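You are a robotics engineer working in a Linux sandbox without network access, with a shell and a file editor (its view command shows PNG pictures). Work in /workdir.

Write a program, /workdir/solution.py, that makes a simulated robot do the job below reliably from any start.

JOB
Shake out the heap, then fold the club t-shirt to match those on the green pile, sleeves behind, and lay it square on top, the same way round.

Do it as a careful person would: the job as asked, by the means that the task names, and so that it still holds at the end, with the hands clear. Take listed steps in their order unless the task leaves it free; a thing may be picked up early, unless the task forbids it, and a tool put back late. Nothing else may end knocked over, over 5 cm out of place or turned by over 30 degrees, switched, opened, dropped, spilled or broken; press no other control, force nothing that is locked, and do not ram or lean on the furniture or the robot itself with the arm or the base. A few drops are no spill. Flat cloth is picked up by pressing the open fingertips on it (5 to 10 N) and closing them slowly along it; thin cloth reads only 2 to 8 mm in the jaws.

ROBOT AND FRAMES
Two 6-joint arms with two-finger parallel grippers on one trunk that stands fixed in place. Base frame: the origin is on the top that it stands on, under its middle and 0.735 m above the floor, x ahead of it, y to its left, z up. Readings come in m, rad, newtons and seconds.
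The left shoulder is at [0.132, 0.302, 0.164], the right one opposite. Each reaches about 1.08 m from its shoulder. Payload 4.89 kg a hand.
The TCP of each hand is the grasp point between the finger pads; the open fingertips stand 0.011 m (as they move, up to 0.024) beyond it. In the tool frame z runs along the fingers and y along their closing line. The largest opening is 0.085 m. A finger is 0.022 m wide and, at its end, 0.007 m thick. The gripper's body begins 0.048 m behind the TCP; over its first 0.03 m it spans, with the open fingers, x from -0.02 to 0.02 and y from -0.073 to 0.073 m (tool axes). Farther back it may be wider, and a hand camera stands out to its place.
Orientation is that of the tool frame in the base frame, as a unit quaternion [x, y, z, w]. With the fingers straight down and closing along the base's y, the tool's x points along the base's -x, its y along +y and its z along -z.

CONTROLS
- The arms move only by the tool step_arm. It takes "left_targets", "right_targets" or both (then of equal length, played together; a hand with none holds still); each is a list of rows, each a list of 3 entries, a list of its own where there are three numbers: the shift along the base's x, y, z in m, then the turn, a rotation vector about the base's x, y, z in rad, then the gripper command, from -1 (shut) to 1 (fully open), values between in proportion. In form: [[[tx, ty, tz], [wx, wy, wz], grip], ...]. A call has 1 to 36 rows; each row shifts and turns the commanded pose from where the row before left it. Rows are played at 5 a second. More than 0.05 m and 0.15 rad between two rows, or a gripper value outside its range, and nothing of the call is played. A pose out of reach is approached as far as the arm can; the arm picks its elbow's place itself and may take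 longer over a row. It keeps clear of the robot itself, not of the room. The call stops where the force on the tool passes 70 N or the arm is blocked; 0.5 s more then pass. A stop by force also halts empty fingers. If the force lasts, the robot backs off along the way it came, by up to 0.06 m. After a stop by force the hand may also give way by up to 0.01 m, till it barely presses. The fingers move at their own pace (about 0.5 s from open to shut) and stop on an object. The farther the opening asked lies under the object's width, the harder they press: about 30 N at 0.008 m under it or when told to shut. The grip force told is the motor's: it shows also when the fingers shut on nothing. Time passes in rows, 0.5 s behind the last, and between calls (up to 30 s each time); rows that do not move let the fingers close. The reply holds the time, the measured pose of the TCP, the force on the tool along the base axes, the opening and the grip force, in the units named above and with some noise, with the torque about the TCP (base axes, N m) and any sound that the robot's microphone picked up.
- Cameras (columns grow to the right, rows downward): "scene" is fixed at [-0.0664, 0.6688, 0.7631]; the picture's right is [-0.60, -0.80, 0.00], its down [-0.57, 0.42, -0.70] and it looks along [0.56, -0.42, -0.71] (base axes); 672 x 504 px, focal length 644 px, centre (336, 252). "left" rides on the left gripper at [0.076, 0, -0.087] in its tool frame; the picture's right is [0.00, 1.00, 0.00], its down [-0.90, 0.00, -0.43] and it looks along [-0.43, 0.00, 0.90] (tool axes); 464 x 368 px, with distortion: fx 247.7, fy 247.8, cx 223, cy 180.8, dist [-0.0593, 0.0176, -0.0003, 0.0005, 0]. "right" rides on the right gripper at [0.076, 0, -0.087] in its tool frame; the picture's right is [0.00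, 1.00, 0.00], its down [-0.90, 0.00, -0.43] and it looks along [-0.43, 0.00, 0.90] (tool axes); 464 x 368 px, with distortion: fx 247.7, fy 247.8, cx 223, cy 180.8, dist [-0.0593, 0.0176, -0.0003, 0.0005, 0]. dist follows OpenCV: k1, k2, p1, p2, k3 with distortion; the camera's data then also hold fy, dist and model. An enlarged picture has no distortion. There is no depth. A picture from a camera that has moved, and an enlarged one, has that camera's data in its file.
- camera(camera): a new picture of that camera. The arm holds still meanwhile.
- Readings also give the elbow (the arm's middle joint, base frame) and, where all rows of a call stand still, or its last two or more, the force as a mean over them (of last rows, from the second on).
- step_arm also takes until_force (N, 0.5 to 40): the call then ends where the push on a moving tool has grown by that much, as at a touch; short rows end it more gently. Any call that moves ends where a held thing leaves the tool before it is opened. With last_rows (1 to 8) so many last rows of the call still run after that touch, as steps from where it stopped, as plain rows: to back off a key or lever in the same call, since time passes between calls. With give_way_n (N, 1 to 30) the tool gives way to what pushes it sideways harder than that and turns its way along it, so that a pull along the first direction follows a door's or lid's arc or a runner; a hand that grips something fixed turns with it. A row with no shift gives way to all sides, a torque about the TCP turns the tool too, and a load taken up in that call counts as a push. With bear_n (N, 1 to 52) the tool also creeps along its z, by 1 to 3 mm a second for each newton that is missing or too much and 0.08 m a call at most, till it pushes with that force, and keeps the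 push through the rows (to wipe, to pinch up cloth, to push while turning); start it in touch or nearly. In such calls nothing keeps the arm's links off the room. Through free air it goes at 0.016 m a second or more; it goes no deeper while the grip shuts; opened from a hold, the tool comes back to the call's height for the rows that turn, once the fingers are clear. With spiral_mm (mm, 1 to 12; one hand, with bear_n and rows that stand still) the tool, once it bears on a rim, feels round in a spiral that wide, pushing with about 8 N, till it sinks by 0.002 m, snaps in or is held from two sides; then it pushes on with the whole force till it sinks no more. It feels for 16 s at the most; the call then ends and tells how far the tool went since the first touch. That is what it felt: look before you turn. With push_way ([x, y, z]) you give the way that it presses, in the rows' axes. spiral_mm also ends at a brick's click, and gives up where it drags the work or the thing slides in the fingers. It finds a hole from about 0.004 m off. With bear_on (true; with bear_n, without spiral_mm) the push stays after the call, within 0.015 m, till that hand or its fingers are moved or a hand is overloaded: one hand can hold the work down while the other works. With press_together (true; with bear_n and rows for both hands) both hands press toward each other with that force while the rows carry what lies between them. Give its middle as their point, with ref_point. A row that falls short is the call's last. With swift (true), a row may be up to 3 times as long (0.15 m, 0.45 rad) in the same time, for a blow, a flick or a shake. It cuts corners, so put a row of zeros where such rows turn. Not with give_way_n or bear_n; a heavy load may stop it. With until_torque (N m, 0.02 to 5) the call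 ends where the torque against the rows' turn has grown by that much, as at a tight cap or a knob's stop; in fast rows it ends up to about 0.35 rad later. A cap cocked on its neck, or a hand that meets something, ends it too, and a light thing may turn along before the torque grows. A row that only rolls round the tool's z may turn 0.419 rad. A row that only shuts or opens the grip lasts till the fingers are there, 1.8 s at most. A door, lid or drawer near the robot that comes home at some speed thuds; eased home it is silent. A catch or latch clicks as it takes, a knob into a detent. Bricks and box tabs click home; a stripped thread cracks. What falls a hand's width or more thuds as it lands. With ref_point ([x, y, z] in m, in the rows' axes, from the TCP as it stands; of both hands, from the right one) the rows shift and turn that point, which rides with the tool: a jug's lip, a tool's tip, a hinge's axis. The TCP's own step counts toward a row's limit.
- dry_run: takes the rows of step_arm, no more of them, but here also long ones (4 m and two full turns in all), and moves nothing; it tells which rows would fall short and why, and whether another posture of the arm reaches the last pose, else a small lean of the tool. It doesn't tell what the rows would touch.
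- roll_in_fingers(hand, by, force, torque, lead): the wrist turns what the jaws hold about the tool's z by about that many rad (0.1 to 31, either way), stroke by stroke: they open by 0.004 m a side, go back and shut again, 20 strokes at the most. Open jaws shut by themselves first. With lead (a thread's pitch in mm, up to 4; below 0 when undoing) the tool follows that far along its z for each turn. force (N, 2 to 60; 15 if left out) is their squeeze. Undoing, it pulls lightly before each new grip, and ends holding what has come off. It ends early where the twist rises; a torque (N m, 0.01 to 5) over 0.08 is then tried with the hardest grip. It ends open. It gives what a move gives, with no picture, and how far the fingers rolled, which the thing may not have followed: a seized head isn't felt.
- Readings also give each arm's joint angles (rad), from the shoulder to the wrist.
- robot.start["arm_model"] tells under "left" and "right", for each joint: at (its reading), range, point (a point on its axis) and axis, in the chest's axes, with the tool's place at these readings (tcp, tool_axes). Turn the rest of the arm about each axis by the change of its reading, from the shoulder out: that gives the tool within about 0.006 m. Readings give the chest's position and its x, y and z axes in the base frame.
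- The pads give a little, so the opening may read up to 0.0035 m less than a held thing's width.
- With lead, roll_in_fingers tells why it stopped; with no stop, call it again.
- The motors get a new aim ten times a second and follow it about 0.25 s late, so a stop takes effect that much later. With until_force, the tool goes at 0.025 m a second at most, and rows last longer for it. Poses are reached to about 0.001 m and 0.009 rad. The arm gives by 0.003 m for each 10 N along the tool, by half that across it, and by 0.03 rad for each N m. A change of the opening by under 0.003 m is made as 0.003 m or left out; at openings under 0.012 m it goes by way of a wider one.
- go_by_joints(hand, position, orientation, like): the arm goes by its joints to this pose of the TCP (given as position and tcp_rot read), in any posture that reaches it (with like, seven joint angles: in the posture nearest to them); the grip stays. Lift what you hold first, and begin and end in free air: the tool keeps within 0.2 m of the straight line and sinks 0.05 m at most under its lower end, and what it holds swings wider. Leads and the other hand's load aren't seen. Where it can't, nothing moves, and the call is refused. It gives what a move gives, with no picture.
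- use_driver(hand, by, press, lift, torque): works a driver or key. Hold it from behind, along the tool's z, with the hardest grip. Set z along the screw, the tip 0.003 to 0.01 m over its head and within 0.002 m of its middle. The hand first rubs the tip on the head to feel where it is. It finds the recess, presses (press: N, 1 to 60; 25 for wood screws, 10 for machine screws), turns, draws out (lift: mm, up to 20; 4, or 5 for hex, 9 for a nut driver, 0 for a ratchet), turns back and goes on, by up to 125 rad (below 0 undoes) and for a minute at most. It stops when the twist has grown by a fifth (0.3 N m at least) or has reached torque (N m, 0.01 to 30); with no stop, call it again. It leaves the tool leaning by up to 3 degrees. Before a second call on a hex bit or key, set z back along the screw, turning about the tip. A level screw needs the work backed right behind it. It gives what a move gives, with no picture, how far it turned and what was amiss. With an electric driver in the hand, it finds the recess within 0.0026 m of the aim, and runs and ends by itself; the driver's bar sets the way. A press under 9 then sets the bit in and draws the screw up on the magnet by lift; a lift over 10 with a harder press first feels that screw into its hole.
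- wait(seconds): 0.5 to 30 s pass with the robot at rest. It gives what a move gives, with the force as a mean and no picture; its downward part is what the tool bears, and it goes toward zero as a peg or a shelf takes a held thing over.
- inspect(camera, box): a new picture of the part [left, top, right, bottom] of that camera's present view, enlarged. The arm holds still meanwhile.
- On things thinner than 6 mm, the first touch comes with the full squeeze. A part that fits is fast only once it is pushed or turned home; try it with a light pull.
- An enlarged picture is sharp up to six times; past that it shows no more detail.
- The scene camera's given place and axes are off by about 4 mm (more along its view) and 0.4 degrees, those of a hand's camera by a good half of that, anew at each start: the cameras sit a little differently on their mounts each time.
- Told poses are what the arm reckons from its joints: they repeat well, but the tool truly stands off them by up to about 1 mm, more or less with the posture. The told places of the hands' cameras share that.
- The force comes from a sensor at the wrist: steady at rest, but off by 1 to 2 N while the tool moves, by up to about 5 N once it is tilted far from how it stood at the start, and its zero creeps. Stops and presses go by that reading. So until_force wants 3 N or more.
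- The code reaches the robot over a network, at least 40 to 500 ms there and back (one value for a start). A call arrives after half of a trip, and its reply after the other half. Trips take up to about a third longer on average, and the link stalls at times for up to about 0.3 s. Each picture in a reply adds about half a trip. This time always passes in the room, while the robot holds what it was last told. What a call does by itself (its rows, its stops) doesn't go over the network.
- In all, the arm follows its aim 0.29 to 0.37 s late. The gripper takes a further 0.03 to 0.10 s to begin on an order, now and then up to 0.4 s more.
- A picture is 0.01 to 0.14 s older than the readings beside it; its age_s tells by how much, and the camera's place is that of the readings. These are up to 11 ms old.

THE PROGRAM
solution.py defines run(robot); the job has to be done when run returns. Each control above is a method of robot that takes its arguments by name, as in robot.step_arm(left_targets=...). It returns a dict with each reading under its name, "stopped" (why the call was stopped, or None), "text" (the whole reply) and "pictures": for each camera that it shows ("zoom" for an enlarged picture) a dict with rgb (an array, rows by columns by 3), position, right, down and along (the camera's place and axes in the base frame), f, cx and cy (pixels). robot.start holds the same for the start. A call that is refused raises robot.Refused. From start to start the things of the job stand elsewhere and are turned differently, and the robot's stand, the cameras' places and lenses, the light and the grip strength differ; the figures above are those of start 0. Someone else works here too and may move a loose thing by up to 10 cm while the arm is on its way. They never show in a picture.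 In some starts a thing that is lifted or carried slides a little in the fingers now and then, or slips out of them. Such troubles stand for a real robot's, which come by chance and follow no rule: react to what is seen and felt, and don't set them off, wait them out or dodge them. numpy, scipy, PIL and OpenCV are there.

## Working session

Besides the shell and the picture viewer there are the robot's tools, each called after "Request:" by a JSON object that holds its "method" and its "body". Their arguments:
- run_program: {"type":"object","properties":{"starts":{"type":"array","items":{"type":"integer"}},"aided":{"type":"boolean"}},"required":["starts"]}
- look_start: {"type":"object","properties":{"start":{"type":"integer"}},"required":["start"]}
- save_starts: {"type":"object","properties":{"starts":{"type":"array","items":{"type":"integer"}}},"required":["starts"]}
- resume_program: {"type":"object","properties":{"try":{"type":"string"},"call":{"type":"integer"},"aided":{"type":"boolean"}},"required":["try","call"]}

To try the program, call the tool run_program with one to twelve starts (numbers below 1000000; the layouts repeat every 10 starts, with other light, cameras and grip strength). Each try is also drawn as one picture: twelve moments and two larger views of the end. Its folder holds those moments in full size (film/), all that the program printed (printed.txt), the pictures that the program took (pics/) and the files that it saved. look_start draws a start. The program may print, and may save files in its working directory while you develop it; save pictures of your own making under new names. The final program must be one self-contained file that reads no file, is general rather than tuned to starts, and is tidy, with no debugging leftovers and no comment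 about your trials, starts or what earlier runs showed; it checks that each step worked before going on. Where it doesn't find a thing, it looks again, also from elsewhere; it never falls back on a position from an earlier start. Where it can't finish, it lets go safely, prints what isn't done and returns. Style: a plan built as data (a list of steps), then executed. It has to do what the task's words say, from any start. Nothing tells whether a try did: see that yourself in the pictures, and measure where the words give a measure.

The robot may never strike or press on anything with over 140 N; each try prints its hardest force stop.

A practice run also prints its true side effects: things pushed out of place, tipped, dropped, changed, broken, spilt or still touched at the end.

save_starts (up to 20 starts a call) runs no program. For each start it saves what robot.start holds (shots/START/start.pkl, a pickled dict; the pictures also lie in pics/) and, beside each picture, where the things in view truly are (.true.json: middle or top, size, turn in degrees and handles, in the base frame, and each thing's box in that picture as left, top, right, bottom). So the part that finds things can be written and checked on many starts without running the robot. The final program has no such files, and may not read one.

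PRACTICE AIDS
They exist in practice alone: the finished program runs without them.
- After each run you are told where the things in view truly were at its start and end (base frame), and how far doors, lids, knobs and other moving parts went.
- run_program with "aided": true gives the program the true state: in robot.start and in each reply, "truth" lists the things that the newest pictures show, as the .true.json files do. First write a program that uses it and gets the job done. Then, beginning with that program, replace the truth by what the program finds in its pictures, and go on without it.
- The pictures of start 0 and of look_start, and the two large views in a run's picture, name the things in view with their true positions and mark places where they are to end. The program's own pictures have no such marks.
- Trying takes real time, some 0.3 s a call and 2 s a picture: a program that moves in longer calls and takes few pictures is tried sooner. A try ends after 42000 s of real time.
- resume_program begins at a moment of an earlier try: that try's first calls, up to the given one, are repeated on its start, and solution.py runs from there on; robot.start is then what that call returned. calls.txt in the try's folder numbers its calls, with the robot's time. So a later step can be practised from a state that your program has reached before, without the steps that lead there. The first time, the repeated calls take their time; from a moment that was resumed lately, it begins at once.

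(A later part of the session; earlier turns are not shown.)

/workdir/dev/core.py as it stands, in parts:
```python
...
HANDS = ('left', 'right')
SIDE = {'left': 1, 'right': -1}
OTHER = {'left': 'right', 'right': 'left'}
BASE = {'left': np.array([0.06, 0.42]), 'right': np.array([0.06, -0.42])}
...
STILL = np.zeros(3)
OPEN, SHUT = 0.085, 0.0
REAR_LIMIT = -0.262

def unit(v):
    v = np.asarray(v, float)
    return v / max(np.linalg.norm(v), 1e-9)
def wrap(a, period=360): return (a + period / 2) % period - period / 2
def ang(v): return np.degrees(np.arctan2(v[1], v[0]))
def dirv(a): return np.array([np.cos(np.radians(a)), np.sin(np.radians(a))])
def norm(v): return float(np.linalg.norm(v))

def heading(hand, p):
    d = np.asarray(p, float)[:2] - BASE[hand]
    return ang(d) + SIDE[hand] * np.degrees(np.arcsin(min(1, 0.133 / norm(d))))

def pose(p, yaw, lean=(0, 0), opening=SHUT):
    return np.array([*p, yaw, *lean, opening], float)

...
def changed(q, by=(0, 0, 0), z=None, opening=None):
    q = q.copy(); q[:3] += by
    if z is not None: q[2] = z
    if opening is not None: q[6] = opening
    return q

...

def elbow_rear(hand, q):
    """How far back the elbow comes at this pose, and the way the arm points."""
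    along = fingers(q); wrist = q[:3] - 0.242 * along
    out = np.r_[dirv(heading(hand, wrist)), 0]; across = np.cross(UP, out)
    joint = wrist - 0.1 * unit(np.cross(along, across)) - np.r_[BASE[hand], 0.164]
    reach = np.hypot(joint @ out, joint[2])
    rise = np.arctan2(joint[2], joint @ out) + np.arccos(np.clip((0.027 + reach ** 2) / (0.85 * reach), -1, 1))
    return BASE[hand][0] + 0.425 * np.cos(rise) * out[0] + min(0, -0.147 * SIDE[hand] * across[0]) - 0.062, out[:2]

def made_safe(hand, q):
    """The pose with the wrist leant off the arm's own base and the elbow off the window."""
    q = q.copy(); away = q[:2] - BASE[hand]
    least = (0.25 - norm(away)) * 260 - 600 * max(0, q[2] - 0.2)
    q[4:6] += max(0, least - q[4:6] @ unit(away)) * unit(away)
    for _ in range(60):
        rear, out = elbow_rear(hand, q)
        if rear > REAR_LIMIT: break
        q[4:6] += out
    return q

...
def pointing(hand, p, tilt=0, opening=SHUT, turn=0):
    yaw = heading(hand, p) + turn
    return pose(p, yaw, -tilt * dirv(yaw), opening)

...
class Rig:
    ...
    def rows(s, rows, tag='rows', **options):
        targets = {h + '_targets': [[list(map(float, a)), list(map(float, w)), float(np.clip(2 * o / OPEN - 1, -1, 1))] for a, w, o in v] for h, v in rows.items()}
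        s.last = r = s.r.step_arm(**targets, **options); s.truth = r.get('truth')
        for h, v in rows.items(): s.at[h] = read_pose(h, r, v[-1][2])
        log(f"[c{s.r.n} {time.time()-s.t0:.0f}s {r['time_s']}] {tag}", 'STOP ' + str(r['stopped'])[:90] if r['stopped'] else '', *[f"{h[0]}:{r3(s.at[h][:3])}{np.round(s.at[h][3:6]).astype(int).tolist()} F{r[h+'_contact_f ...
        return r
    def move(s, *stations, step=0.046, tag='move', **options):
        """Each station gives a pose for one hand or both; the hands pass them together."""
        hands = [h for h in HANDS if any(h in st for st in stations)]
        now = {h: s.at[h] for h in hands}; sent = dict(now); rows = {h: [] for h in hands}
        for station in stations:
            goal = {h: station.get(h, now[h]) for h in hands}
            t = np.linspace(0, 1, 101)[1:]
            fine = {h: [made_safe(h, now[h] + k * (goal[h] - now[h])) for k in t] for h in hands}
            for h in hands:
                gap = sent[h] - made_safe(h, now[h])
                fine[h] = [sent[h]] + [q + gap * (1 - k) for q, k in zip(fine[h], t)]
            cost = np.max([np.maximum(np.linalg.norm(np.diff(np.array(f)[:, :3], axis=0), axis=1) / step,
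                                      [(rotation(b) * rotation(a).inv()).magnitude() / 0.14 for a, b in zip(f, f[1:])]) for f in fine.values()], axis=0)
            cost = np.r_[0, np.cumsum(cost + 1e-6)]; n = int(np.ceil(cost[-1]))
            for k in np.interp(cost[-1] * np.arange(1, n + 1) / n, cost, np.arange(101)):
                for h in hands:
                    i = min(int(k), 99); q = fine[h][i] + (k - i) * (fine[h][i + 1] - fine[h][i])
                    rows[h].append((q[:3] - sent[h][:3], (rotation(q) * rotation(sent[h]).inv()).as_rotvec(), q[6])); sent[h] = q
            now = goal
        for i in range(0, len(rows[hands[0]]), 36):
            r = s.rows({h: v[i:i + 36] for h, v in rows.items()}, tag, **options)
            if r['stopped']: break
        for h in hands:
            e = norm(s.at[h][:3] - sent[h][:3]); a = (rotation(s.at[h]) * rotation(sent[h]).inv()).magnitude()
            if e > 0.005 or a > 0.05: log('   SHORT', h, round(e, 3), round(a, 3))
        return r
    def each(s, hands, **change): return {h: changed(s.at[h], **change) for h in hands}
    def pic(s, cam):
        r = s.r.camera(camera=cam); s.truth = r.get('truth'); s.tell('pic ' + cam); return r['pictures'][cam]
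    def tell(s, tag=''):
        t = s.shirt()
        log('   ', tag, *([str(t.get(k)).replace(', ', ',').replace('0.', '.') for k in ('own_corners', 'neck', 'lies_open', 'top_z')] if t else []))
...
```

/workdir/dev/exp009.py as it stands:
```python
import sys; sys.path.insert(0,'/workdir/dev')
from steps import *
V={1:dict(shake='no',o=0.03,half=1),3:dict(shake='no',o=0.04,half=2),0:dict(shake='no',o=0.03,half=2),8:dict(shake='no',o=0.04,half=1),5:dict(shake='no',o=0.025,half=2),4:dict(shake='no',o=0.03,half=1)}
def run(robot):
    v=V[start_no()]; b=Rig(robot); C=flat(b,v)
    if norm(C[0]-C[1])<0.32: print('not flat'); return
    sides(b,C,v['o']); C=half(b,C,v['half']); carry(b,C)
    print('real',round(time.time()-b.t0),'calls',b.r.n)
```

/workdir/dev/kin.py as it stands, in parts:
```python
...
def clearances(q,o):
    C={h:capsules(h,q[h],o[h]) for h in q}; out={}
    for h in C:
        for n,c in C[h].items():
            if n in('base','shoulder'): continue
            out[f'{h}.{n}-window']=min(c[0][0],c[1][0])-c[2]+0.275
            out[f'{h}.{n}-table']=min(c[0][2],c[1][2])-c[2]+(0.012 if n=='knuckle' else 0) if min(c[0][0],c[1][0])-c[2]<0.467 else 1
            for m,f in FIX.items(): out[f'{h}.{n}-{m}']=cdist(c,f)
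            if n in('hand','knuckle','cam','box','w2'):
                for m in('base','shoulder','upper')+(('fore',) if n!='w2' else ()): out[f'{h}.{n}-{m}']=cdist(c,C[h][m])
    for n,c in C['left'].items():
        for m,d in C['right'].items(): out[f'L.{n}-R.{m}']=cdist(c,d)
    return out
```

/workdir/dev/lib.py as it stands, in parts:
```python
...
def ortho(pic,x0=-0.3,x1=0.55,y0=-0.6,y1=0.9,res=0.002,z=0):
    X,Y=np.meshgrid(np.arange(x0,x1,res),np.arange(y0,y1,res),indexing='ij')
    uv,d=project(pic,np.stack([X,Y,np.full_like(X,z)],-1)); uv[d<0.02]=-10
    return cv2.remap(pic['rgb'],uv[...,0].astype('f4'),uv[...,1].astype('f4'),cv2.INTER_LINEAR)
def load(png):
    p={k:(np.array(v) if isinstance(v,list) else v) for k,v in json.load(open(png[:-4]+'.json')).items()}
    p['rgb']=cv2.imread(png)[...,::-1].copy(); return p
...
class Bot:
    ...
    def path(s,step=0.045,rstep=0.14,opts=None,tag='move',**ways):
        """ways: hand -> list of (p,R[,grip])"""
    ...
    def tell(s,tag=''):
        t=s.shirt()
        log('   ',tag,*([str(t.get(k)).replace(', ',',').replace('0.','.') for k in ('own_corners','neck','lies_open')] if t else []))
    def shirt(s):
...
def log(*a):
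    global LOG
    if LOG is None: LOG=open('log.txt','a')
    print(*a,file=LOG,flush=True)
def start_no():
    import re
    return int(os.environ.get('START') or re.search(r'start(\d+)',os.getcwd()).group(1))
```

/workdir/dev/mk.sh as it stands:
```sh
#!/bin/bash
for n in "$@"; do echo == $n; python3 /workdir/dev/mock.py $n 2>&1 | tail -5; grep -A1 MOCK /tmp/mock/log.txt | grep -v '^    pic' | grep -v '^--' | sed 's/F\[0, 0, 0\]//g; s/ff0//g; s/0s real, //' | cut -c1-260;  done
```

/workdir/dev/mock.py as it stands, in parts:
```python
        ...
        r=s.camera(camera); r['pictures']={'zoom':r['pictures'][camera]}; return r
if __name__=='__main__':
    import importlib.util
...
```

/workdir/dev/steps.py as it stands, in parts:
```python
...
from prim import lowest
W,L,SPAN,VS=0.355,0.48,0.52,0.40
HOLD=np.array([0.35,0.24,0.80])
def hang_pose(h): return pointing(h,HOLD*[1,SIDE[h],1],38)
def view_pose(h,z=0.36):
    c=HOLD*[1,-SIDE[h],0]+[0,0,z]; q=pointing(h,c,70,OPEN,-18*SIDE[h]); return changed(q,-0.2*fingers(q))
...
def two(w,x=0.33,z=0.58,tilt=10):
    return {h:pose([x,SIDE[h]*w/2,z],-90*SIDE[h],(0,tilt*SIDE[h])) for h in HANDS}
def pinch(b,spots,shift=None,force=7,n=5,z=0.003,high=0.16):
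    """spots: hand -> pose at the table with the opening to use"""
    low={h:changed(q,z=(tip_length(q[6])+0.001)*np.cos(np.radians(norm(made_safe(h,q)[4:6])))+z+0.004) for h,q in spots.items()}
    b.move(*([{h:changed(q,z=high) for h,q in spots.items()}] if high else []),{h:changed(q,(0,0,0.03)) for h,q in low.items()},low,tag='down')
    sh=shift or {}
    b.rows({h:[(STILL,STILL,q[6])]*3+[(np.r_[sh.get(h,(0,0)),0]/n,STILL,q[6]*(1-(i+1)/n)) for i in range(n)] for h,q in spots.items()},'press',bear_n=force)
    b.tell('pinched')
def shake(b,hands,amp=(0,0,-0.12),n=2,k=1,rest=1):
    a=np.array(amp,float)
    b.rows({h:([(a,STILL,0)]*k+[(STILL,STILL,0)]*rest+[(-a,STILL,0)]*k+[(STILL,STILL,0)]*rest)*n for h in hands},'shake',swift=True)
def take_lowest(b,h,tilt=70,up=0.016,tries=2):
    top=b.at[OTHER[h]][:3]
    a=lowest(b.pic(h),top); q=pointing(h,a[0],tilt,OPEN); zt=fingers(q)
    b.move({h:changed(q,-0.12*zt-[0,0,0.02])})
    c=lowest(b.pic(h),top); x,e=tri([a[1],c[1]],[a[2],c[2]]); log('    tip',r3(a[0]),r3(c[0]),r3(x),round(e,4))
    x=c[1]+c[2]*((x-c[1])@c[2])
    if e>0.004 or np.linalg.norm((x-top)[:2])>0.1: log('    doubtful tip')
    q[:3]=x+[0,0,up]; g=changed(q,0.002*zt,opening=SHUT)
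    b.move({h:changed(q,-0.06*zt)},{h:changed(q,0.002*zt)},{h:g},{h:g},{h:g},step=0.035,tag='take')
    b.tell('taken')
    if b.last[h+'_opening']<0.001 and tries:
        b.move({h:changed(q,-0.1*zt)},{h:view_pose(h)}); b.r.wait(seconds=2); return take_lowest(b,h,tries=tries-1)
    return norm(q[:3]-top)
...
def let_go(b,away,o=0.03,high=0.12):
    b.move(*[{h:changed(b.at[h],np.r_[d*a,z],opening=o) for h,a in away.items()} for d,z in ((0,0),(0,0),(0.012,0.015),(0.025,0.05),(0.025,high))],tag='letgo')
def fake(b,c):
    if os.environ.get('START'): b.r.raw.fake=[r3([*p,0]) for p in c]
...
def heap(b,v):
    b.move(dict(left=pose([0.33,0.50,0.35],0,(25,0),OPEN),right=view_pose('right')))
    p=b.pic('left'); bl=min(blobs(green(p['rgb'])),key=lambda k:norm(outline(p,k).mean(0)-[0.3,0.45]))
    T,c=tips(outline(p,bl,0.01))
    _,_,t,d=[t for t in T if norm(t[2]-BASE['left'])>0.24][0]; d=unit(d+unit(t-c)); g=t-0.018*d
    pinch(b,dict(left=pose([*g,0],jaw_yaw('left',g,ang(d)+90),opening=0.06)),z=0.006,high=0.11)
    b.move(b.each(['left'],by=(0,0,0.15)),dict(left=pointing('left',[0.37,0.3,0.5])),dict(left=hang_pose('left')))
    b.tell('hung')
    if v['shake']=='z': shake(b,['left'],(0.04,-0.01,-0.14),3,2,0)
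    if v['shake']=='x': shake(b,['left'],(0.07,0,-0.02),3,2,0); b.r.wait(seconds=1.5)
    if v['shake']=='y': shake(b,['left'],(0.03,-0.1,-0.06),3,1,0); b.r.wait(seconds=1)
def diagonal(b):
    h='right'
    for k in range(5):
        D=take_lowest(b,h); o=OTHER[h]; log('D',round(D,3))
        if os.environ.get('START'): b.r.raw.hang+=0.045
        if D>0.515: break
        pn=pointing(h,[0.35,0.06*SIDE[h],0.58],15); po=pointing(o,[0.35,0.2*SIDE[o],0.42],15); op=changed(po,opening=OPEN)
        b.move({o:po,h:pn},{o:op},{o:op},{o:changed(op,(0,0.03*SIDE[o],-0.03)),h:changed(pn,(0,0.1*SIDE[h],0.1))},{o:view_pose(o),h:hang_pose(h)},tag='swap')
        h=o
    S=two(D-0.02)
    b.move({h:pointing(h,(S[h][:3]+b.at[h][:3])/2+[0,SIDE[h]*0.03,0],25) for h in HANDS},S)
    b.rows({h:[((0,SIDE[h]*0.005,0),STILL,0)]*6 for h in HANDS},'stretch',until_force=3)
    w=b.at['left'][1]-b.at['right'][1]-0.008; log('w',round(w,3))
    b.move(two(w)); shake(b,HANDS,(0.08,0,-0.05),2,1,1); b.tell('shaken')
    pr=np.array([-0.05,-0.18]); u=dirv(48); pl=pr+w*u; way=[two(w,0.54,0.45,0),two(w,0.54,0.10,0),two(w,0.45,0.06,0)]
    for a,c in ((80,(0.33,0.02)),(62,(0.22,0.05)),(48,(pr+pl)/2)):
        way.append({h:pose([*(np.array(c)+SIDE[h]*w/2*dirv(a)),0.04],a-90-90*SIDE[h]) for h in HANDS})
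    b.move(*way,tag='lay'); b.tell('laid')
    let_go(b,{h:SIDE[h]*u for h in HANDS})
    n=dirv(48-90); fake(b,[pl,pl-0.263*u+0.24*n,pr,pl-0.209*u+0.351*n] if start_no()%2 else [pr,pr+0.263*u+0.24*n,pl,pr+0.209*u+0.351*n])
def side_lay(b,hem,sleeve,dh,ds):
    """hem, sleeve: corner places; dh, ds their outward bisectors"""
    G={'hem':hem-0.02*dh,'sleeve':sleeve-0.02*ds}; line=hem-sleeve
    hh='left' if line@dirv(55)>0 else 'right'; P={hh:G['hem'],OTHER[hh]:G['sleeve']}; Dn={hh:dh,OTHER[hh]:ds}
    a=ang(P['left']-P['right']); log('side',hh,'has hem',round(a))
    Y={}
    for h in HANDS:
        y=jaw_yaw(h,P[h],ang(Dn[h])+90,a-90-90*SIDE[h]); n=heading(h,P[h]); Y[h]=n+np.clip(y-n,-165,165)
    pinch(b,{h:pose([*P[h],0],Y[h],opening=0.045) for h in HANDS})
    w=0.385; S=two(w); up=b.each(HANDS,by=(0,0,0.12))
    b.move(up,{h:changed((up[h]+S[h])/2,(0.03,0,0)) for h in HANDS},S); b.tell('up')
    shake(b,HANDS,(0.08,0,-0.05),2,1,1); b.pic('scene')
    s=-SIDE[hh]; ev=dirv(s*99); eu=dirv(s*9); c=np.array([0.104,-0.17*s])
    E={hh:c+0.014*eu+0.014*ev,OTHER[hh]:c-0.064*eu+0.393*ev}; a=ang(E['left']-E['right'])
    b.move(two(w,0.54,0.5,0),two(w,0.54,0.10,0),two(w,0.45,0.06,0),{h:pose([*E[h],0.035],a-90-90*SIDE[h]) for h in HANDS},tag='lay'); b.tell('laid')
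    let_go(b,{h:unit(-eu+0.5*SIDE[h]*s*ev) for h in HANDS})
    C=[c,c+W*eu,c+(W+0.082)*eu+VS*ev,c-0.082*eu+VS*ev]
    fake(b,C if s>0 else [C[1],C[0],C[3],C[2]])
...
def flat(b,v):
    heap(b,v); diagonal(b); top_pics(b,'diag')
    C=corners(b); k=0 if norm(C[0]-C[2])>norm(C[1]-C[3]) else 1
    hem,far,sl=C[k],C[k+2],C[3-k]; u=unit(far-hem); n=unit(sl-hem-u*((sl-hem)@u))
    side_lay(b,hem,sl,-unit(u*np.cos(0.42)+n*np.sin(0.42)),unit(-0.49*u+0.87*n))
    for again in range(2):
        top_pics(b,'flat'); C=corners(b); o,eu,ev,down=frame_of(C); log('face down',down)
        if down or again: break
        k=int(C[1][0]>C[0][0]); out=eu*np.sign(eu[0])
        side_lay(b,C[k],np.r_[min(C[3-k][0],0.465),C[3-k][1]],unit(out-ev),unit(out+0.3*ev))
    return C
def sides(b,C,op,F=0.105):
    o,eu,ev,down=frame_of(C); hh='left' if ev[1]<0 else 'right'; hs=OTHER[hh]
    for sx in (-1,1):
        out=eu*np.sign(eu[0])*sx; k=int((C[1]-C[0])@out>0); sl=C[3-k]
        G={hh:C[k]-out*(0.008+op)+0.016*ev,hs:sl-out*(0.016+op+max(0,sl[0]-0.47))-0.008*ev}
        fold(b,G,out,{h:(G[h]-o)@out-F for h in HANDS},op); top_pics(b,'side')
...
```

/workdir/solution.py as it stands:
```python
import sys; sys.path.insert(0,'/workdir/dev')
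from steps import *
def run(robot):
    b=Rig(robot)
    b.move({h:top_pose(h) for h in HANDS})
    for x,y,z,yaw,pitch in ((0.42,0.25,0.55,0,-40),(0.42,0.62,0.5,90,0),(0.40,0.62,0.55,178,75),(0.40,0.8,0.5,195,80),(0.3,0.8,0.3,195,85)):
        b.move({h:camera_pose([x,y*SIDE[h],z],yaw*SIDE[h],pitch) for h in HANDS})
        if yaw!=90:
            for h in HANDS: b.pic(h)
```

```bash
cd /workdir
python3 - <<'E'
s=open('dev/core.py').read()
s=s.replace("def elbow_rear(hand, q):\n    \"\"\"How far back the elbow comes at this pose, and the way the arm points.\"\"\"","def elbow_room(hand, q):\n    \"\"\"The elbow's distance from the window and the shelves, and the way the arm points.\"\"\"")
s=s.replace("""    return BASE[hand][0] + 0.425 * np.cos(rise) * out[0] + min(0, -0.147 * SIDE[hand] * across[0]) - 0.062, out[:2]""",
"""    ends = BASE[hand] + 0.425 * np.cos(rise) * out[:2] - SIDE[hand] * np.outer([0, 0.147], across[:2])
    shelves = np.linalg.norm(np.maximum(ends - SHELF_CORNER, 0), axis=1)
    return min(ends[:, 0].min() - WINDOW_X, shelves.min()), out[:2]""")
s=s.replace("""        rear, out = elbow_rear(hand, q)
        if rear > REAR_LIMIT: break""","""        room, out = elbow_room(hand, q)
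        if room > 0.125: break""")
s=s.replace("REAR_LIMIT = -0.262","WINDOW_X = -0.328\nSHELF_CORNER = np.array([-0.255, -0.56])")
open('dev/core.py','w').write(s)
s=open('dev/kin.py').read()
s=s.replace("            out[f'{h}.{n}-table']","            if max(c[0][2],c[1][2])>0.3: out[f'{h}.{n}-windowshelf']=np.linalg.norm(np.maximum(np.array(c[:2])[:,:2]-[-0.255,-0.56],0),axis=1).min()-c[2]-0.05\n            out[f'{h}.{n}-table']")
open('dev/kin.py','w').write(s)
s=open('dev/steps.py').read()
s=s.replace("HOLD=np.array([0.35,0.24,0.80])\ndef hang_pose(h): return pointing(h,HOLD*[1,SIDE[h],1],38)",
"""HOLD=np.array([0.42,0.22,0.83])
def hang_pose(h,roll=140):
    q=pointing(h,HOLD*[1,SIDE[h],1],52); q[3]-=roll*SIDE[h]; return q""")
s=s.replace("dict(left=hang_pose('left')))","dict(left=hang_pose('left',0)))")
s=s.replace("{h:g},{h:g},{h:g},step","{h:g},{h:g},step")
s=s.replace("if b.last[h+'_opening']<0.001 and tries:","if not 0.001<b.last[h+'_opening']<0.012 and tries:").replace("b.move({h:changed(q,-0.1*zt)},{h:view_pose(h)})","b.move({h:q},{h:q},{h:changed(q,-0.1*zt)},{h:view_pose(h)})")
a=s.index("def diagonal(b):"); e=s.index("def side_lay")
s=s[:a]+'''def swap(b,h):
    o=OTHER[h]
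    pn=pointing(h,[0.38,0.06*SIDE[h],0.58],25); pn[3]-=50*SIDE[h]; po=pointing(o,[0.38,0.2*SIDE[o],0.44],15); op=changed(po,opening=OPEN)
    b.move({o:po,h:pn},{o:op},{o:op},{o:changed(op,(0,0.03*SIDE[o],-0.03)),h:changed((pn+hang_pose(h))/2)},{o:view_pose(o),h:hang_pose(h)},tag='swap')
def stretch(b,D):
    S=two(D-0.02)
    b.move({h:changed((S[h]+b.at[h])/2,(0,SIDE[h]*0.03,0)) for h in HANDS},S)
    b.rows({h:[((0,SIDE[h]*0.005,0),STILL,0)]*int(np.clip((0.625-D)/0.01,1,36)) for h in HANDS},'stretch',until_force=3)
    w=b.at['left'][1]-b.at['right'][1]-0.012; log('w',round(w,3)); return w
def diagonal(b):
    h='right'
    for k in range(4):
        D=take_lowest(b,h); log('D',round(D,3))
        if os.environ.get('START'): b.r.raw.hang+=0.045
        if k:
            w=stretch(b,D)
            if w>0.53 or k==3: break
        swap(b,h); h=OTHER[h]
    b.move(two(w)); shake(b,HANDS,(0.08,0,-0.05),2,1,1); b.tell('shaken')
    pl=np.array([-0.075,0.21]); u=dirv(132); pr=pl-w*u; way=[two(w,0.54,0.45,0),two(w,0.54,0.10,0),two(w,0.45,0.06,0)]
    for a,c in ((100,(0.33,-0.02)),(118,(0.21,-0.04)),(132,(pr+pl)/2)):
        way.append({h:pose([*(np.array(c)+SIDE[h]*w/2*dirv(a)),0.04],a-90-90*SIDE[h]) for h in HANDS})
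    b.move(*way,tag='lay'); b.tell('laid')
    let_go(b,{h:SIDE[h]*u for h in HANDS})
    n=dirv(42); fake(b,[pl,pl-0.25*u+0.22*n,pr,pl-0.16*u+0.32*n] if start_no()%2 else [pr,pr+0.25*u+0.22*n,pl,pr+0.16*u+0.32*n])
'''+s[e:]
s=s.replace("line@dirv(55)>0","line@dirv(90+35*np.sign(hem[1]+sleeve[1]))>0")
open('dev/steps.py','w').write(s)
E
cp dev/exp009.py solution.py; bash dev/mk.sh 1 3 0 8;  cut -c1-150 /tmp/mock/log.txt | grep '^\[' | head -40
```

```text
== 1
real 6 calls 71
   MOCK near {'L.cam-R.cam': -0.0}
[c27 2s 70.6] move  l:[.33,.193,.58][-90,0,10] F[0,0,0] o.004 r:[.33,-.193,.58][90,0,-10] F[0,0,0] o.004
== 3
real 7 calls 71
   MOCK near {'L.cam-R.cam': -0.0}
[c27 2s 70.8] move  l:[.33,.193,.58][-90,0,10] F[0,0,0] o.004 r:[.33,-.193,.58][90,0,-10] F[0,0,0] o.004
   MOCK near {'right.elbow-windowshelf': 0.004}
[c36 3s 94.6] press  l:[.149,.147,.03][-99,0,0] F[0,0,0] o.004 r:[.017,-.213,.03][81,-2,8] F[0,0,0] o.004
== 0
real 6 calls 71
== 8
real 6 calls 71
[c1 0s 3.4] move  l:[.33,.5,.35][0,25,0] F[0,0,0] o.085 r:[.351,.045,.429][68,-26,-65] F[0,0,0] o.085
[c3 0s 6.4] down  l:[.403,.392,.029][-22,0,0] F[0,0,0] o.06
[c4 0s 8.8] press  l:[.403,.392,.029][-22,0,0] F[0,0,0] o.004
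[c5 0s 13.6] move  l:[.42,.22,.83][-10,-51,9] F[0,0,0] o.004
[c7 0s 15.4] move  r:[.347,.134,.386][50,-45,-54] F[0,0,0] o.085
[c9 1s 17.8] take  r:[.42,.222,.38][50,-45,-54] F[0,0,0] o.004
[c10 1s 23.8] swap  l:[.35,-.045,.428][-68,-26,65] F[0,0,0] o.085 r:[.42,-.22,.83][150,-51,-9] F[0,0,0] o.004
[c12 1s 25.6] move  l:[.349,-.133,.343][-50,-45,54] F[0,0,0] o.085
[c14 1s 28.0] take  l:[.426,-.227,.334][-50,-45,54] F[0,0,0] o.004
[c15 1s 31.4] move  l:[.33,.238,.58][-90,0,10] F[0,0,0] o.004 r:[.33,-.238,.58][90,0,-10] F[0,0,0] o.004
[c16 1s 34.6] stretch  l:[.33,.298,.58][-90,0,10] F[0,0,0] o.004 r:[.33,-.298,.58][90,0,-10] F[0,0,0] o.004
[c17 1s 35.6] move  l:[.33,.292,.58][-90,0,10] F[0,0,0] o.004 r:[.33,-.292,.58][90,0,-10] F[0,0,0] o.004
[c18 1s 38.0] shake  l:[.33,.292,.58][-90,0,10] F[0,0,0] o.004 r:[.33,-.292,.58][90,0,-10] F[0,0,0] o.004
[c19 1s 44.8] lay  l:[-.075,.21,.04][-48,0,0] F[0,0,0] o.004 r:[.316,-.224,.04][132,0,0] F[0,0,0] o.004
[c20 2s 46.8] letgo  l:[-.092,.229,.16][-48,-1,-1] F[0,0,0] o.03 r:[.332,-.242,.16][132,0,0] F[0,0,0] o.03
[c21 2s 51.4] top  l:[.413,.17,.385][0,34,0] F[0,0,0] o.085 r:[.413,-.17,.385][0,34,0] F[0,0,0] o.085
[c24 2s 58.2] down  l:[.426,.105,.029][-167,0,0] F[0,0,0] o.045 r:[.31,-.205,.029][108,0,0] F[0,0,0] o.045
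[c25 2s 60.6] press  l:[.426,.105,.029][-167,0,0] F[0,0,0] o.004 r:[.31,-.205,.029][108,0,0] F[0,0,0] o.004
[c26 2s 64.2] move  l:[.33,.193,.58][-90,0,10] F[0,0,0] o.004 r:[.33,-.193,.58][90,0,-10] F[0,0,0] o.004
[c27 2s 66.6] shake  l:[.33,.193,.58][-90,0,10] F[0,0,0] o.004 r:[.33,-.193,.58][90,0,-10] F[0,0,0] o.004
[c29 2s 73.4] lay  l:[-.021,.208,.035][-69,-2,-6] F[0,0,0] o.004 r:[.116,-.154,.035][111,0,0] F[0,0,0] o.004
[c30 3s 75.8] letgo  l:[-.045,.216,.155][-69,-2,-6] F[0,0,0] o.03 r:[.095,-.169,.155][111,10,12] F[0,0,0] o.03
[c31 3s 79.6] top  l:[.413,.17,.385][0,34,0] F[0,0,0] o.085 r:[.413,-.17,.385][0,34,0] F[0,0,0] o.085
[c34 3s 85.2] down  l:[-.003,.21,.03][-81,-2,-8] F[0,0,0] o.04 r:[.129,-.15,.03][99,0,0] F[0,0,0] o.04
[c35 3s 87.6] press  r:[.149,-.147,.03][99,0,0] F[0,0,0] o.004 l:[.017,.213,.03][-81,-2,-8] F[0,0,0] o.004
[c36 3s 90.8] fold  l:[.223,.246,.036][-81,30,5] F[0,0,0] o.004 r:[.21,-.137,.036][99,30,5] F[0,0,0] o.004
[c38 4s 93.2] letgo  l:[.248,.25,.156][-81,30,5] F[0,0,0] o.025 r:[.234,-.133,.156][99,30,5] F[0,0,0] o.025
[c39 4s 96.6] top  l:[.413,.17,.385][0,34,0] F[0,0,0] o.085 r:[.413,-.17,.385][0,34,0] F[0,0,0] o.085
[c42 4s 101.8] down  l:[.436,.279,.03][-81,0,0] F[0,0,0] o.04 r:[.425,-.103,.03][99,0,0] F[0,0,0] o.04
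[c43 4s 104.2] press  r:[.405,-.106,.03][99,0,0] F[0,0,0] o.004 l:[.416,.276,.03][-81,0,0] F[0,0,0] o.004
[c44 4s 107.4] fold  l:[.22,.238,.037][-81,-16,-19] F[0,0,0] o.004 r:[.344,-.115,.036][99,-30,-5] F[0,0,0] o.004
[c46 4s 109.8] letgo  l:[.196,.234,.157][-81,-16,-19] F[0,0,0] o.025 r:[.32,-.119,.156][99,-30,-5] F[0,0,0] o.025
[c47 4s 113.6] top  l:[.413,.17,.385][0,34,0] F[0,0,0] o.085 r:[.413,-.17,.385][0,34,0] F[0,0,0] o.085
[c50 5s 117.8] down  l:[.275,-.114,.03][9,0,0] F[0,0,0] o.04
[c51 5s 120.2] press  l:[.272,-.095,.03][9,0,0] F[0,0,0] o.004
[c52 5s 125.6] fold  l:[.23,.169,.052][9,-1,8] F[0,0,0] o.004
[c54 5s 128.2] letgo  l:[.226,.194,.172][9,7,5] F[0,0,0] o.025
[c55 5s 129.2] top  r:[.413,-.17,.385][0,34,0] F[0,0,0] o.085
[c56 5s 131.4] top  l:[.413,.17,.385][0,34,0] F[0,0,0] o.085 r:[.413,-.17,.385][0,34,0] F[0,0,0] o.085
[c59 5s 136.0] move  l:[.14,.72,.3][10,25,0] F[0,0,0] o.085
```

```bash
cd /workdir && python3 - <<'E'
import sys,glob; sys.path.insert(0,'dev')
from lib import *
ims=[]
for f,C in (('1/pics/052_scene',[[.327,.254],[.322,-.079],[-.063,-.181],[.453,-.046],[.223,-.213]]),('1/pics/099_left',[[.327,.254],[.322,-.079],[-.063,-.181],[.453,-.046],[.223,-.213]]),('1/pics/100_right',[[.327,.254],[.322,-.079],[-.063,-.181],[.453,-.046],[.223,-.213]]),('5/pics/055_left',[[.331,.251],[.305,-.053],[-.065,-.177],[.463,-.112],[.202,-.235]]),('5/pics/056_right',[[.331,.251],[.305,-.053],[-.065,-.177],[.463,-.112],[.202,-.235]])):
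    p=load(f'runs/009_start{f}.png'); im=ortho(p,-0.15,0.55,-0.35,0.35,0.002)[...,::-1].copy()
    for i,c in enumerate(C):
        u=(int((c[1]+.35)/.002),int((c[0]+.15)/.002)); cv2.circle(im,u,3,(0,0,255),-1); cv2.putText(im,str(i),u,0,0.5,(0,255,255))
    ims.append(im)
cv2.imwrite('m.png',np.hstack(ims))
E
```

```text
(no output)
```

View /workdir/m.png

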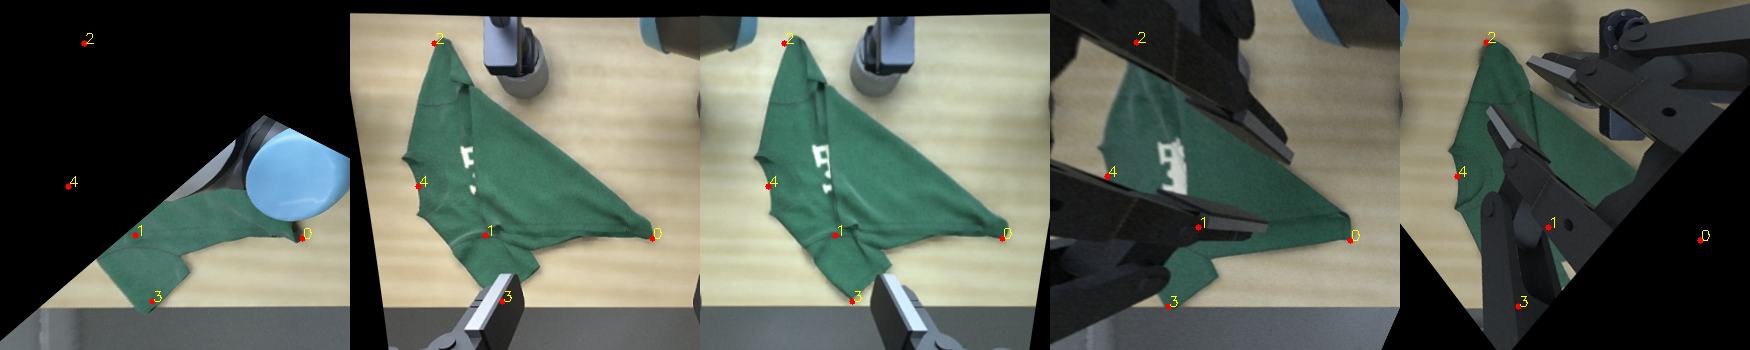

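```bash
cd /workdir && python3 - <<'E'
s=open('dev/steps.py').read()
s=s.replace("W,L,SPAN,VS=0.355,0.48,0.52,0.40","W,L,SPAN,VS=0.355,0.49,0.532,0.38")
s=s.replace("""def stretch(b,D):
    S=two(D-0.02)""","""def stretch(b,D,most=0.605):
    S=two(D-0.02)""").replace("int(np.clip((0.625-D)/0.01,1,36))","int(np.clip((most+0.02-D)/0.01,1,36))")
a=s.index("    a=ang(P['left']-P['right']); log("); e=s.index("    shake(b,HANDS,(0.08,0,-0.05),2,1,1); b.pic('scene')")
s=s[:a]+'''    a=90+wrap(ang(P['left']-P['right'])-90); log('side',hh,'has hem',round(a))
    Y={}
    for h in HANDS:
        n=heading(h,P[h]); Y[h]=n+np.clip(a-90-90*SIDE[h]-n,-168,168)
    pinch(b,{h:pose([*P[h],0],Y[h],opening=0.045) for h in HANDS})
    d=norm(P['left']-P['right']); c=(P['left']+P['right'])/2
    b.move(b.each(HANDS,by=(0,0,0.1)),{h:pose([*((c+[0.36,0])/2+SIDE[h]*d/2*dirv((a+90)/2)),0.33],(Y[h]-90*SIDE[h])/2) for h in HANDS},two(0.34)); b.tell('up')
    w=stretch(b,0.36,0.42); b.move(two(w))
'''+s[e:]
s=s.replace("E={hh:c+0.014*eu+0.014*ev,OTHER[hh]:c-0.064*eu+0.393*ev}","E={hh:c+0.014*eu+0.014*ev}; E[OTHER[hh]]=E[hh]+w*unit(-0.081*eu+0.366*ev)")
s=s.replace("C=[c,c+W*eu,c+(W+0.082)*eu+VS*ev,c-0.082*eu+VS*ev]","C=[c,c+W*eu,c+(W+0.088)*eu+VS*ev,c-0.088*eu+VS*ev]")
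s=s.replace("side_lay(b,hem,sl,-unit(u*np.cos(0.42)+n*np.sin(0.42)),unit(-0.49*u+0.87*n))","k=unit(sl-hem); side_lay(b,hem,sl,-1.2*unit(u*np.cos(0.35)+n*np.sin(0.35)),1.1*unit(-u+k*(u@k)))")
s=s.replace("unit(out-ev),unit(out+0.3*ev))","unit(out-ev),1.1*out)")
s=s.replace("hs:sl-out*(0.016+op+max(0,sl[0]-0.47))-0.008*ev}","hs:sl-out*(0.016+op+max(0,sl[0]-0.47))}")
s=s.replace("""    def move""","""    def move""")
open('dev/steps.py','w').write(s)
s=open('dev/core.py').read()
s=s.replace("            if r['stopped']: break\n","            if r['stopped']:\n                if 'blocked' in r['stopped']: raise RuntimeError('blocked')\n                break\n")
open('dev/core.py','w').write(s)
s=open('solution.py').read().replace("if norm(C[0]-C[1])<0.32:","if norm(C[0]-C[1])<0.30 or norm(C[2]-C[3])<0.45:")
open('solution.py','w').write(s)
E
sed -n '/^def side_lay/,/^def frame_of/p' dev/steps.py; bash dev/mk.sh 1 3 0 8
```

```text
def side_lay(b,hem,sleeve,dh,ds):
    """hem, sleeve: corner places; dh, ds their outward bisectors"""
    G={'hem':hem-0.02*dh,'sleeve':sleeve-0.02*ds}; line=hem-sleeve
    hh='left' if line@dirv(90+35*np.sign(hem[1]+sleeve[1]))>0 else 'right'; P={hh:G['hem'],OTHER[hh]:G['sleeve']}; Dn={hh:dh,OTHER[hh]:ds}
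    a=90+wrap(ang(P['left']-P['right'])-90); log('side',hh,'has hem',round(a))
    Y={}
    for h in HANDS:
        n=heading(h,P[h]); Y[h]=n+np.clip(a-90-90*SIDE[h]-n,-168,168)
    pinch(b,{h:pose([*P[h],0],Y[h],opening=0.045) for h in HANDS})
    d=norm(P['left']-P['right']); c=(P['left']+P['right'])/2
    b.move(b.each(HANDS,by=(0,0,0.1)),{h:pose([*((c+[0.36,0])/2+SIDE[h]*d/2*dirv((a+90)/2)),0.33],(Y[h]-90*SIDE[h])/2) for h in HANDS},two(0.34)); b.tell('up')
    w=stretch(b,0.36,0.42); b.move(two(w))
    shake(b,HANDS,(0.08,0,-0.05),2,1,1); b.pic('scene')
    s=-SIDE[hh]; ev=dirv(s*99); eu=dirv(s*9); c=np.array([0.104,-0.17*s])
    E={hh:c+0.014*eu+0.014*ev}; E[OTHER[hh]]=E[hh]+w*unit(-0.081*eu+0.366*ev); a=ang(E['left']-E['right'])
    b.move(two(w,0.54,0.5,0),two(w,0.54,0.10,0),two(w,0.45,0.06,0),{h:pose([*E[h],0.035],a-90-90*SIDE[h]) for h in HANDS},tag='lay'); b.tell('laid')
    let_go(b,{h:unit(-eu+0.5*SIDE[h]*s*ev) for h in HANDS})
    C=[c,c+W*eu,c+(W+0.088)*eu+VS*ev,c-0.088*eu+VS*ev]
    fake(b,C if s>0 else [C[1],C[0],C[3],C[2]])
def frame_of(C):
== 1
real 6 calls 73
== 3
real 7 calls 73
   MOCK near {'right.elbow-windowshelf': 0.005}
[c38 3s 95.8] press  l:[.149,.147,.03][-99,0,0] F[0,0,0] o.004 r:[.013,-.201,.03][81,-1,4] F[0,0,0] o.004
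== 0
real 6 calls 74
== 8
real 6 calls 74
```

Request:
{"method": "run_program", "body": {"starts": [1,3,0,8,5,4], "aided": true}}

```text
start 1: the program ran to its end; ended at 191 s after 87 calls; force stops 2, the hardest at 90 N; side effects: club tee is still touched; picture: runs/011_start1/film.png
truly, at the start (base frame, m): green club t-shirt middle [0.296, 0.457, 0.03], its own corners (two of the hem, then the upper outer ends) [[0.335, 0.527, 0.002], [0.271, 0.474, 0.005], [0.216, 0.489, 0.001], [0.396, 0.488, 0.001]], the middle of its top edge [0.249, 0.367, 0.009], 17% lying open
truly, at the end (base frame, m): green club t-shirt middle [0.101, -0.005, 0.018], its own corners (two of the hem, then the upper outer ends) [[0.172, 0.001, 0.013], [0.155, -0.093, 0.029], [0.203, -0.133, 0.013], [-0.028, 0.161, 0.001]], the middle of its top edge [0.196, 0.003, 0.002], 28% lying open; folded green t-shirt middle [0.007, 0.645, 0.031], turned 109.0 degrees; folded green t-shirt middle [-0.002, 0.632, 0.01], turned 106.0 degrees
real 1653 calls 87

start 3: the program ran to its end; ended at 211 s after 86 calls; force stops 0; side effects: none; picture: runs/011_start3/film.png
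truly, at the start (base frame, m): green club t-shirt middle [0.296, 0.457, 0.03], its own corners (two of the hem, then the upper outer ends) [[0.331, 0.529, 0.002], [0.27, 0.473, 0.005], [0.214, 0.485, 0.001], [0.394, 0.494, 0.001]], the middle of its top edge [0.253, 0.365, 0.009], 18% lying open
truly, at the end (base frame, m): green club t-shirt middle [0.187, 0.601, 0.036], its own corners (two of the hem, then the upper outer ends) [[0.313, 0.594, 0.01], [0.181, 0.373, 0.003], [0.224, 0.577, 0.051], [0.187, 0.742, 0.015]], the middle of its top edge [-0.01, 0.661, 0.054], 39% lying open; folded green t-shirt middle [0.055, 0.662, 0.031], turned 89.0 degrees; folded green t-shirt middle [0.052, 0.66, 0.01], turned 86.0 degrees
real 1294 calls 86

start 0: the program ran to its end; ended at 151 s after 49 calls; force stops 0; side effects: club tee is still touched; picture: runs/011_start0/film.png
truly, at the start (base frame, m): green club t-shirt middle [0.289, 0.454, 0.03], its own corners (two of the hem, then the upper outer ends) [[0.24, 0.516, 0.002], [0.264, 0.437, 0.005], [0.229, 0.392, 0.001], [0.298, 0.558, 0.001]], the middle of its top edge [0.354, 0.375, 0.009], 17% lying open
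truly, at the end (base frame, m): green club t-shirt middle [0.208, -0.087, 0.003], its own corners (two of the hem, then the upper outer ends) [[0.404, 0.141, 0.011], [0.113, 0.161, 0.016], [-0.031, -0.21, 0.008], [0.464, -0.217, 0.002]], the middle of its top edge [0.189, -0.304, 0.002], 93% lying open
not flat

start 8: the program crashed; ended at 90 s after 33 calls; force stops 0; side effects: club tee is still touched; picture: runs/011_start8/film.png
truly, at the start (base frame, m): green club t-shirt middle [0.301, 0.453, 0.03], its own corners (two of the hem, then the upper outer ends) [[0.381, 0.458, 0.002], [0.302, 0.483, 0.005], [0.285, 0.537, 0.001], [0.383, 0.386, 0.001]], the middle of its top edge [0.201, 0.444, 0.009], 18% lying open; folded green t-shirt middle [0.016, 0.643, 0.031], turned 110.0 degrees
truly, at the end (base frame, m): green club t-shirt middle [0.133, 0.017, 0.01], its own corners (two of the hem, then the upper outer ends) [[0.264, 0.131, 0.004], [0.274, -0.16, 0.009], [0.248, -0.204, 0.001], [-0.072, 0.207, 0.001]], the middle of its top edge [0.14, 0.054, 0.002], 45% lying open
Traceback (most recent call last):
  File "solution.py", line 5, in run
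    v=V[start_no()]; b=Rig(robot); C=flat(b,v)
                                     ~~~~^^^^^
  File "/workdir/dev/steps.py", line 121, in flat
    k=unit(sl-hem); side_lay(b,hem,sl,-1.2*unit(u*np.cos(0.35)+n*np.sin(0.35)),1.1*unit(-u+k*(u@k)))
                    ~~~~~~~~^^^^^^^^^^^^^^^^^^^^^^^^^^^^^^^^^^^^^^^^^^^^^^^^^^^^^^^^^^^^^^^^^^^^^^^^
  File "/workdir/dev/steps.py", line 91, in side_lay
    b.move(b.each(HANDS,by=(0,0,0.1)),{h:pose([*((c+[0.36,0])/2+SIDE[h]*d/2*dirv((a+90)/2)),0.33],(Y[h]-90*SIDE[h])/2) for h in HANDS},two(0.34)); b.tell('up')
    ~~~~~~^^^^^^^^^^^^^^^^^^^^^^^^^^^^^^^^^^^^^^^^^^^^^^^^^^^^^^^^^^^^^^^^^^^^^^^^^^^^^^^^^^^^^^^^^^^^^^^^^^^^^^^^^^^^^^^^^^^^^^^^^^^^^^^^^^^^^^^
  File "/workdir/dev/core.py", line 122, in move
    if 'blocked' in r['stopped']: raise RuntimeError('blocked')
                                  ^^^^^^^^^^^^^^^^^^^^^^^^^^^^^
RuntimeError: blocked

start 5: the program ran to its end; ended at 212 s after 86 calls; force stops 0; side effects: none; picture: runs/011_start5/film.png
truly, at the start (base frame, m): green club t-shirt middle [0.292, 0.456, 0.03], its own corners (two of the hem, then the upper outer ends) [[0.28, 0.535, 0.002], [0.262, 0.455, 0.005], [0.209, 0.433, 0.001], [0.351, 0.542, 0.001]], the middle of its top edge [0.309, 0.356, 0.009], 17% lying open
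truly, at the end (base frame, m): green club t-shirt middle [0.182, 0.614, 0.025], its own corners (two of the hem, then the upper outer ends) [[0.086, 0.716, 0.043], [0.101, 0.663, 0.043], [0.211, 0.49, 0.013], [0.244, 0.584, 0.033]], the middle of its top edge [0.309, 0.476, 0.002], 39% lying open; folded green t-shirt middle [0.002, 0.677, 0.031], turned 90.0 degrees; folded green t-shirt middle [0.006, 0.672, 0.01], turned 88.0 degrees
real 1594 calls 86

start 4: the program ran to its end; ended at 127 s after 43 calls; force stops 0; side effects: club tee is still touched; picture: runs/011_start4/film.png
truly, at the start (base frame, m): green club t-shirt middle [0.296, 0.443, 0.03], its own corners (two of the hem, then the upper outer ends) [[0.286, 0.364, 0.002], [0.326, 0.437, 0.005], [0.383, 0.443, 0.001], [0.216, 0.377, 0.001]], the middle of its top edge [0.307, 0.544, 0.009], 18% lying open
truly, at the end (base frame, m): green club t-shirt middle [0.075, 0.146, 0.009], its own corners (two of the hem, then the upper outer ends) [[0.108, -0.158, 0.002], [0.183, 0.129, 0.006], [0.124, 0.276, 0.027], [-0.05, 0.182, 0.024]], the middle of its top edge [0.188, 0.307, 0.002], 38% lying open
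not flat
```

```bash
cd /workdir; cat > dev/tops.py <<'E'
import sys,glob,pickle; sys.path.insert(0,'/workdir/dev')
from lib import *
def comp(P,x0=-0.15,x1=0.53,y0=-0.42,y1=0.42,res=0.002):
    out=[]
    for p in P:
        p=dict(p); rgb=p['rgb'].copy(); v,u=np.mgrid[:368,:464]
        fing=(v>214)&((u<140)|(u>300))|(v>335); rgb[fing]=0; p['rgb']=rgb; out.append(ortho(p,x0,x1,y0,y1,res,0.003))
    n=out[0].shape[1]; left=np.arange(n)[None,:]>n/2; ok=[cv2.erode((o.max(2)>0).astype('u1'),np.ones((3,3),'u1'))>0 for o in out]
    use0=ok[0]&(left|~ok[1]); return np.where(use0[...,None],out[0],out[1])
if __name__=='__main__':
    res=float(sys.argv[1]); cols=int(sys.argv[2]); ims=[]
    for f in sys.argv[3:]:
        P,t=pickle.load(open(f,'rb')); im=comp(P,res=res)[...,::-1].copy()
        im=np.clip(im*(150/np.median(im[...,1][im[...,1]>0])),0,255).astype('u1')
        for i,c in enumerate((t['own_corners']+[t['neck']]) if t else []):
            u=(int((c[1]+.42)/res),int((c[0]+.15)/res)); cv2.circle(im,u,2,(0,0,255),-1); cv2.putText(im,str(i),u,0,0.4,(0,255,255))
        cv2.putText(im,f.split('/')[-2]+' '+f.split('/')[-1][4:-4],(3,12),0,0.45,(255,0,0)); ims.append(im)
    while len(ims)%cols: ims.append(ims[0]*0)
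    cv2.imwrite('/workdir/m.png',np.vstack([np.hstack(ims[i:i+cols]) for i in range(0,len(ims),cols)]))
E
ls runs/011_start*/top*; python3 dev/tops.py 0.0025 6 runs/011_start{1,3,5}/top*.pkl runs/011_start{0,8,4}/top*.pkl
```

```text
runs/011_start0/top_023_diag.pkl
runs/011_start0/top_036_flat.pkl
runs/011_start0/top_049_flat.pkl
runs/011_start1/top_023_diag.pkl
runs/011_start1/top_036_flat.pkl
runs/011_start1/top_049_flat.pkl
runs/011_start1/top_057_side.pkl
runs/011_start1/top_065_side.pkl
runs/011_start1/top_074_half.pkl
runs/011_start3/top_023_diag.pkl
runs/011_start3/top_036_flat.pkl
runs/011_start3/top_049_flat.pkl
runs/011_start3/top_057_side.pkl
runs/011_start3/top_065_side.pkl
runs/011_start3/top_074_half.pkl
runs/011_start4/top_030_diag.pkl
runs/011_start4/top_043_flat.pkl
runs/011_start5/top_023_diag.pkl
runs/011_start5/top_036_flat.pkl
runs/011_start5/top_049_flat.pkl
runs/011_start5/top_057_side.pkl
runs/011_start5/top_065_side.pkl
runs/011_start5/top_074_half.pkl
runs/011_start8/top_030_diag.pkl
```

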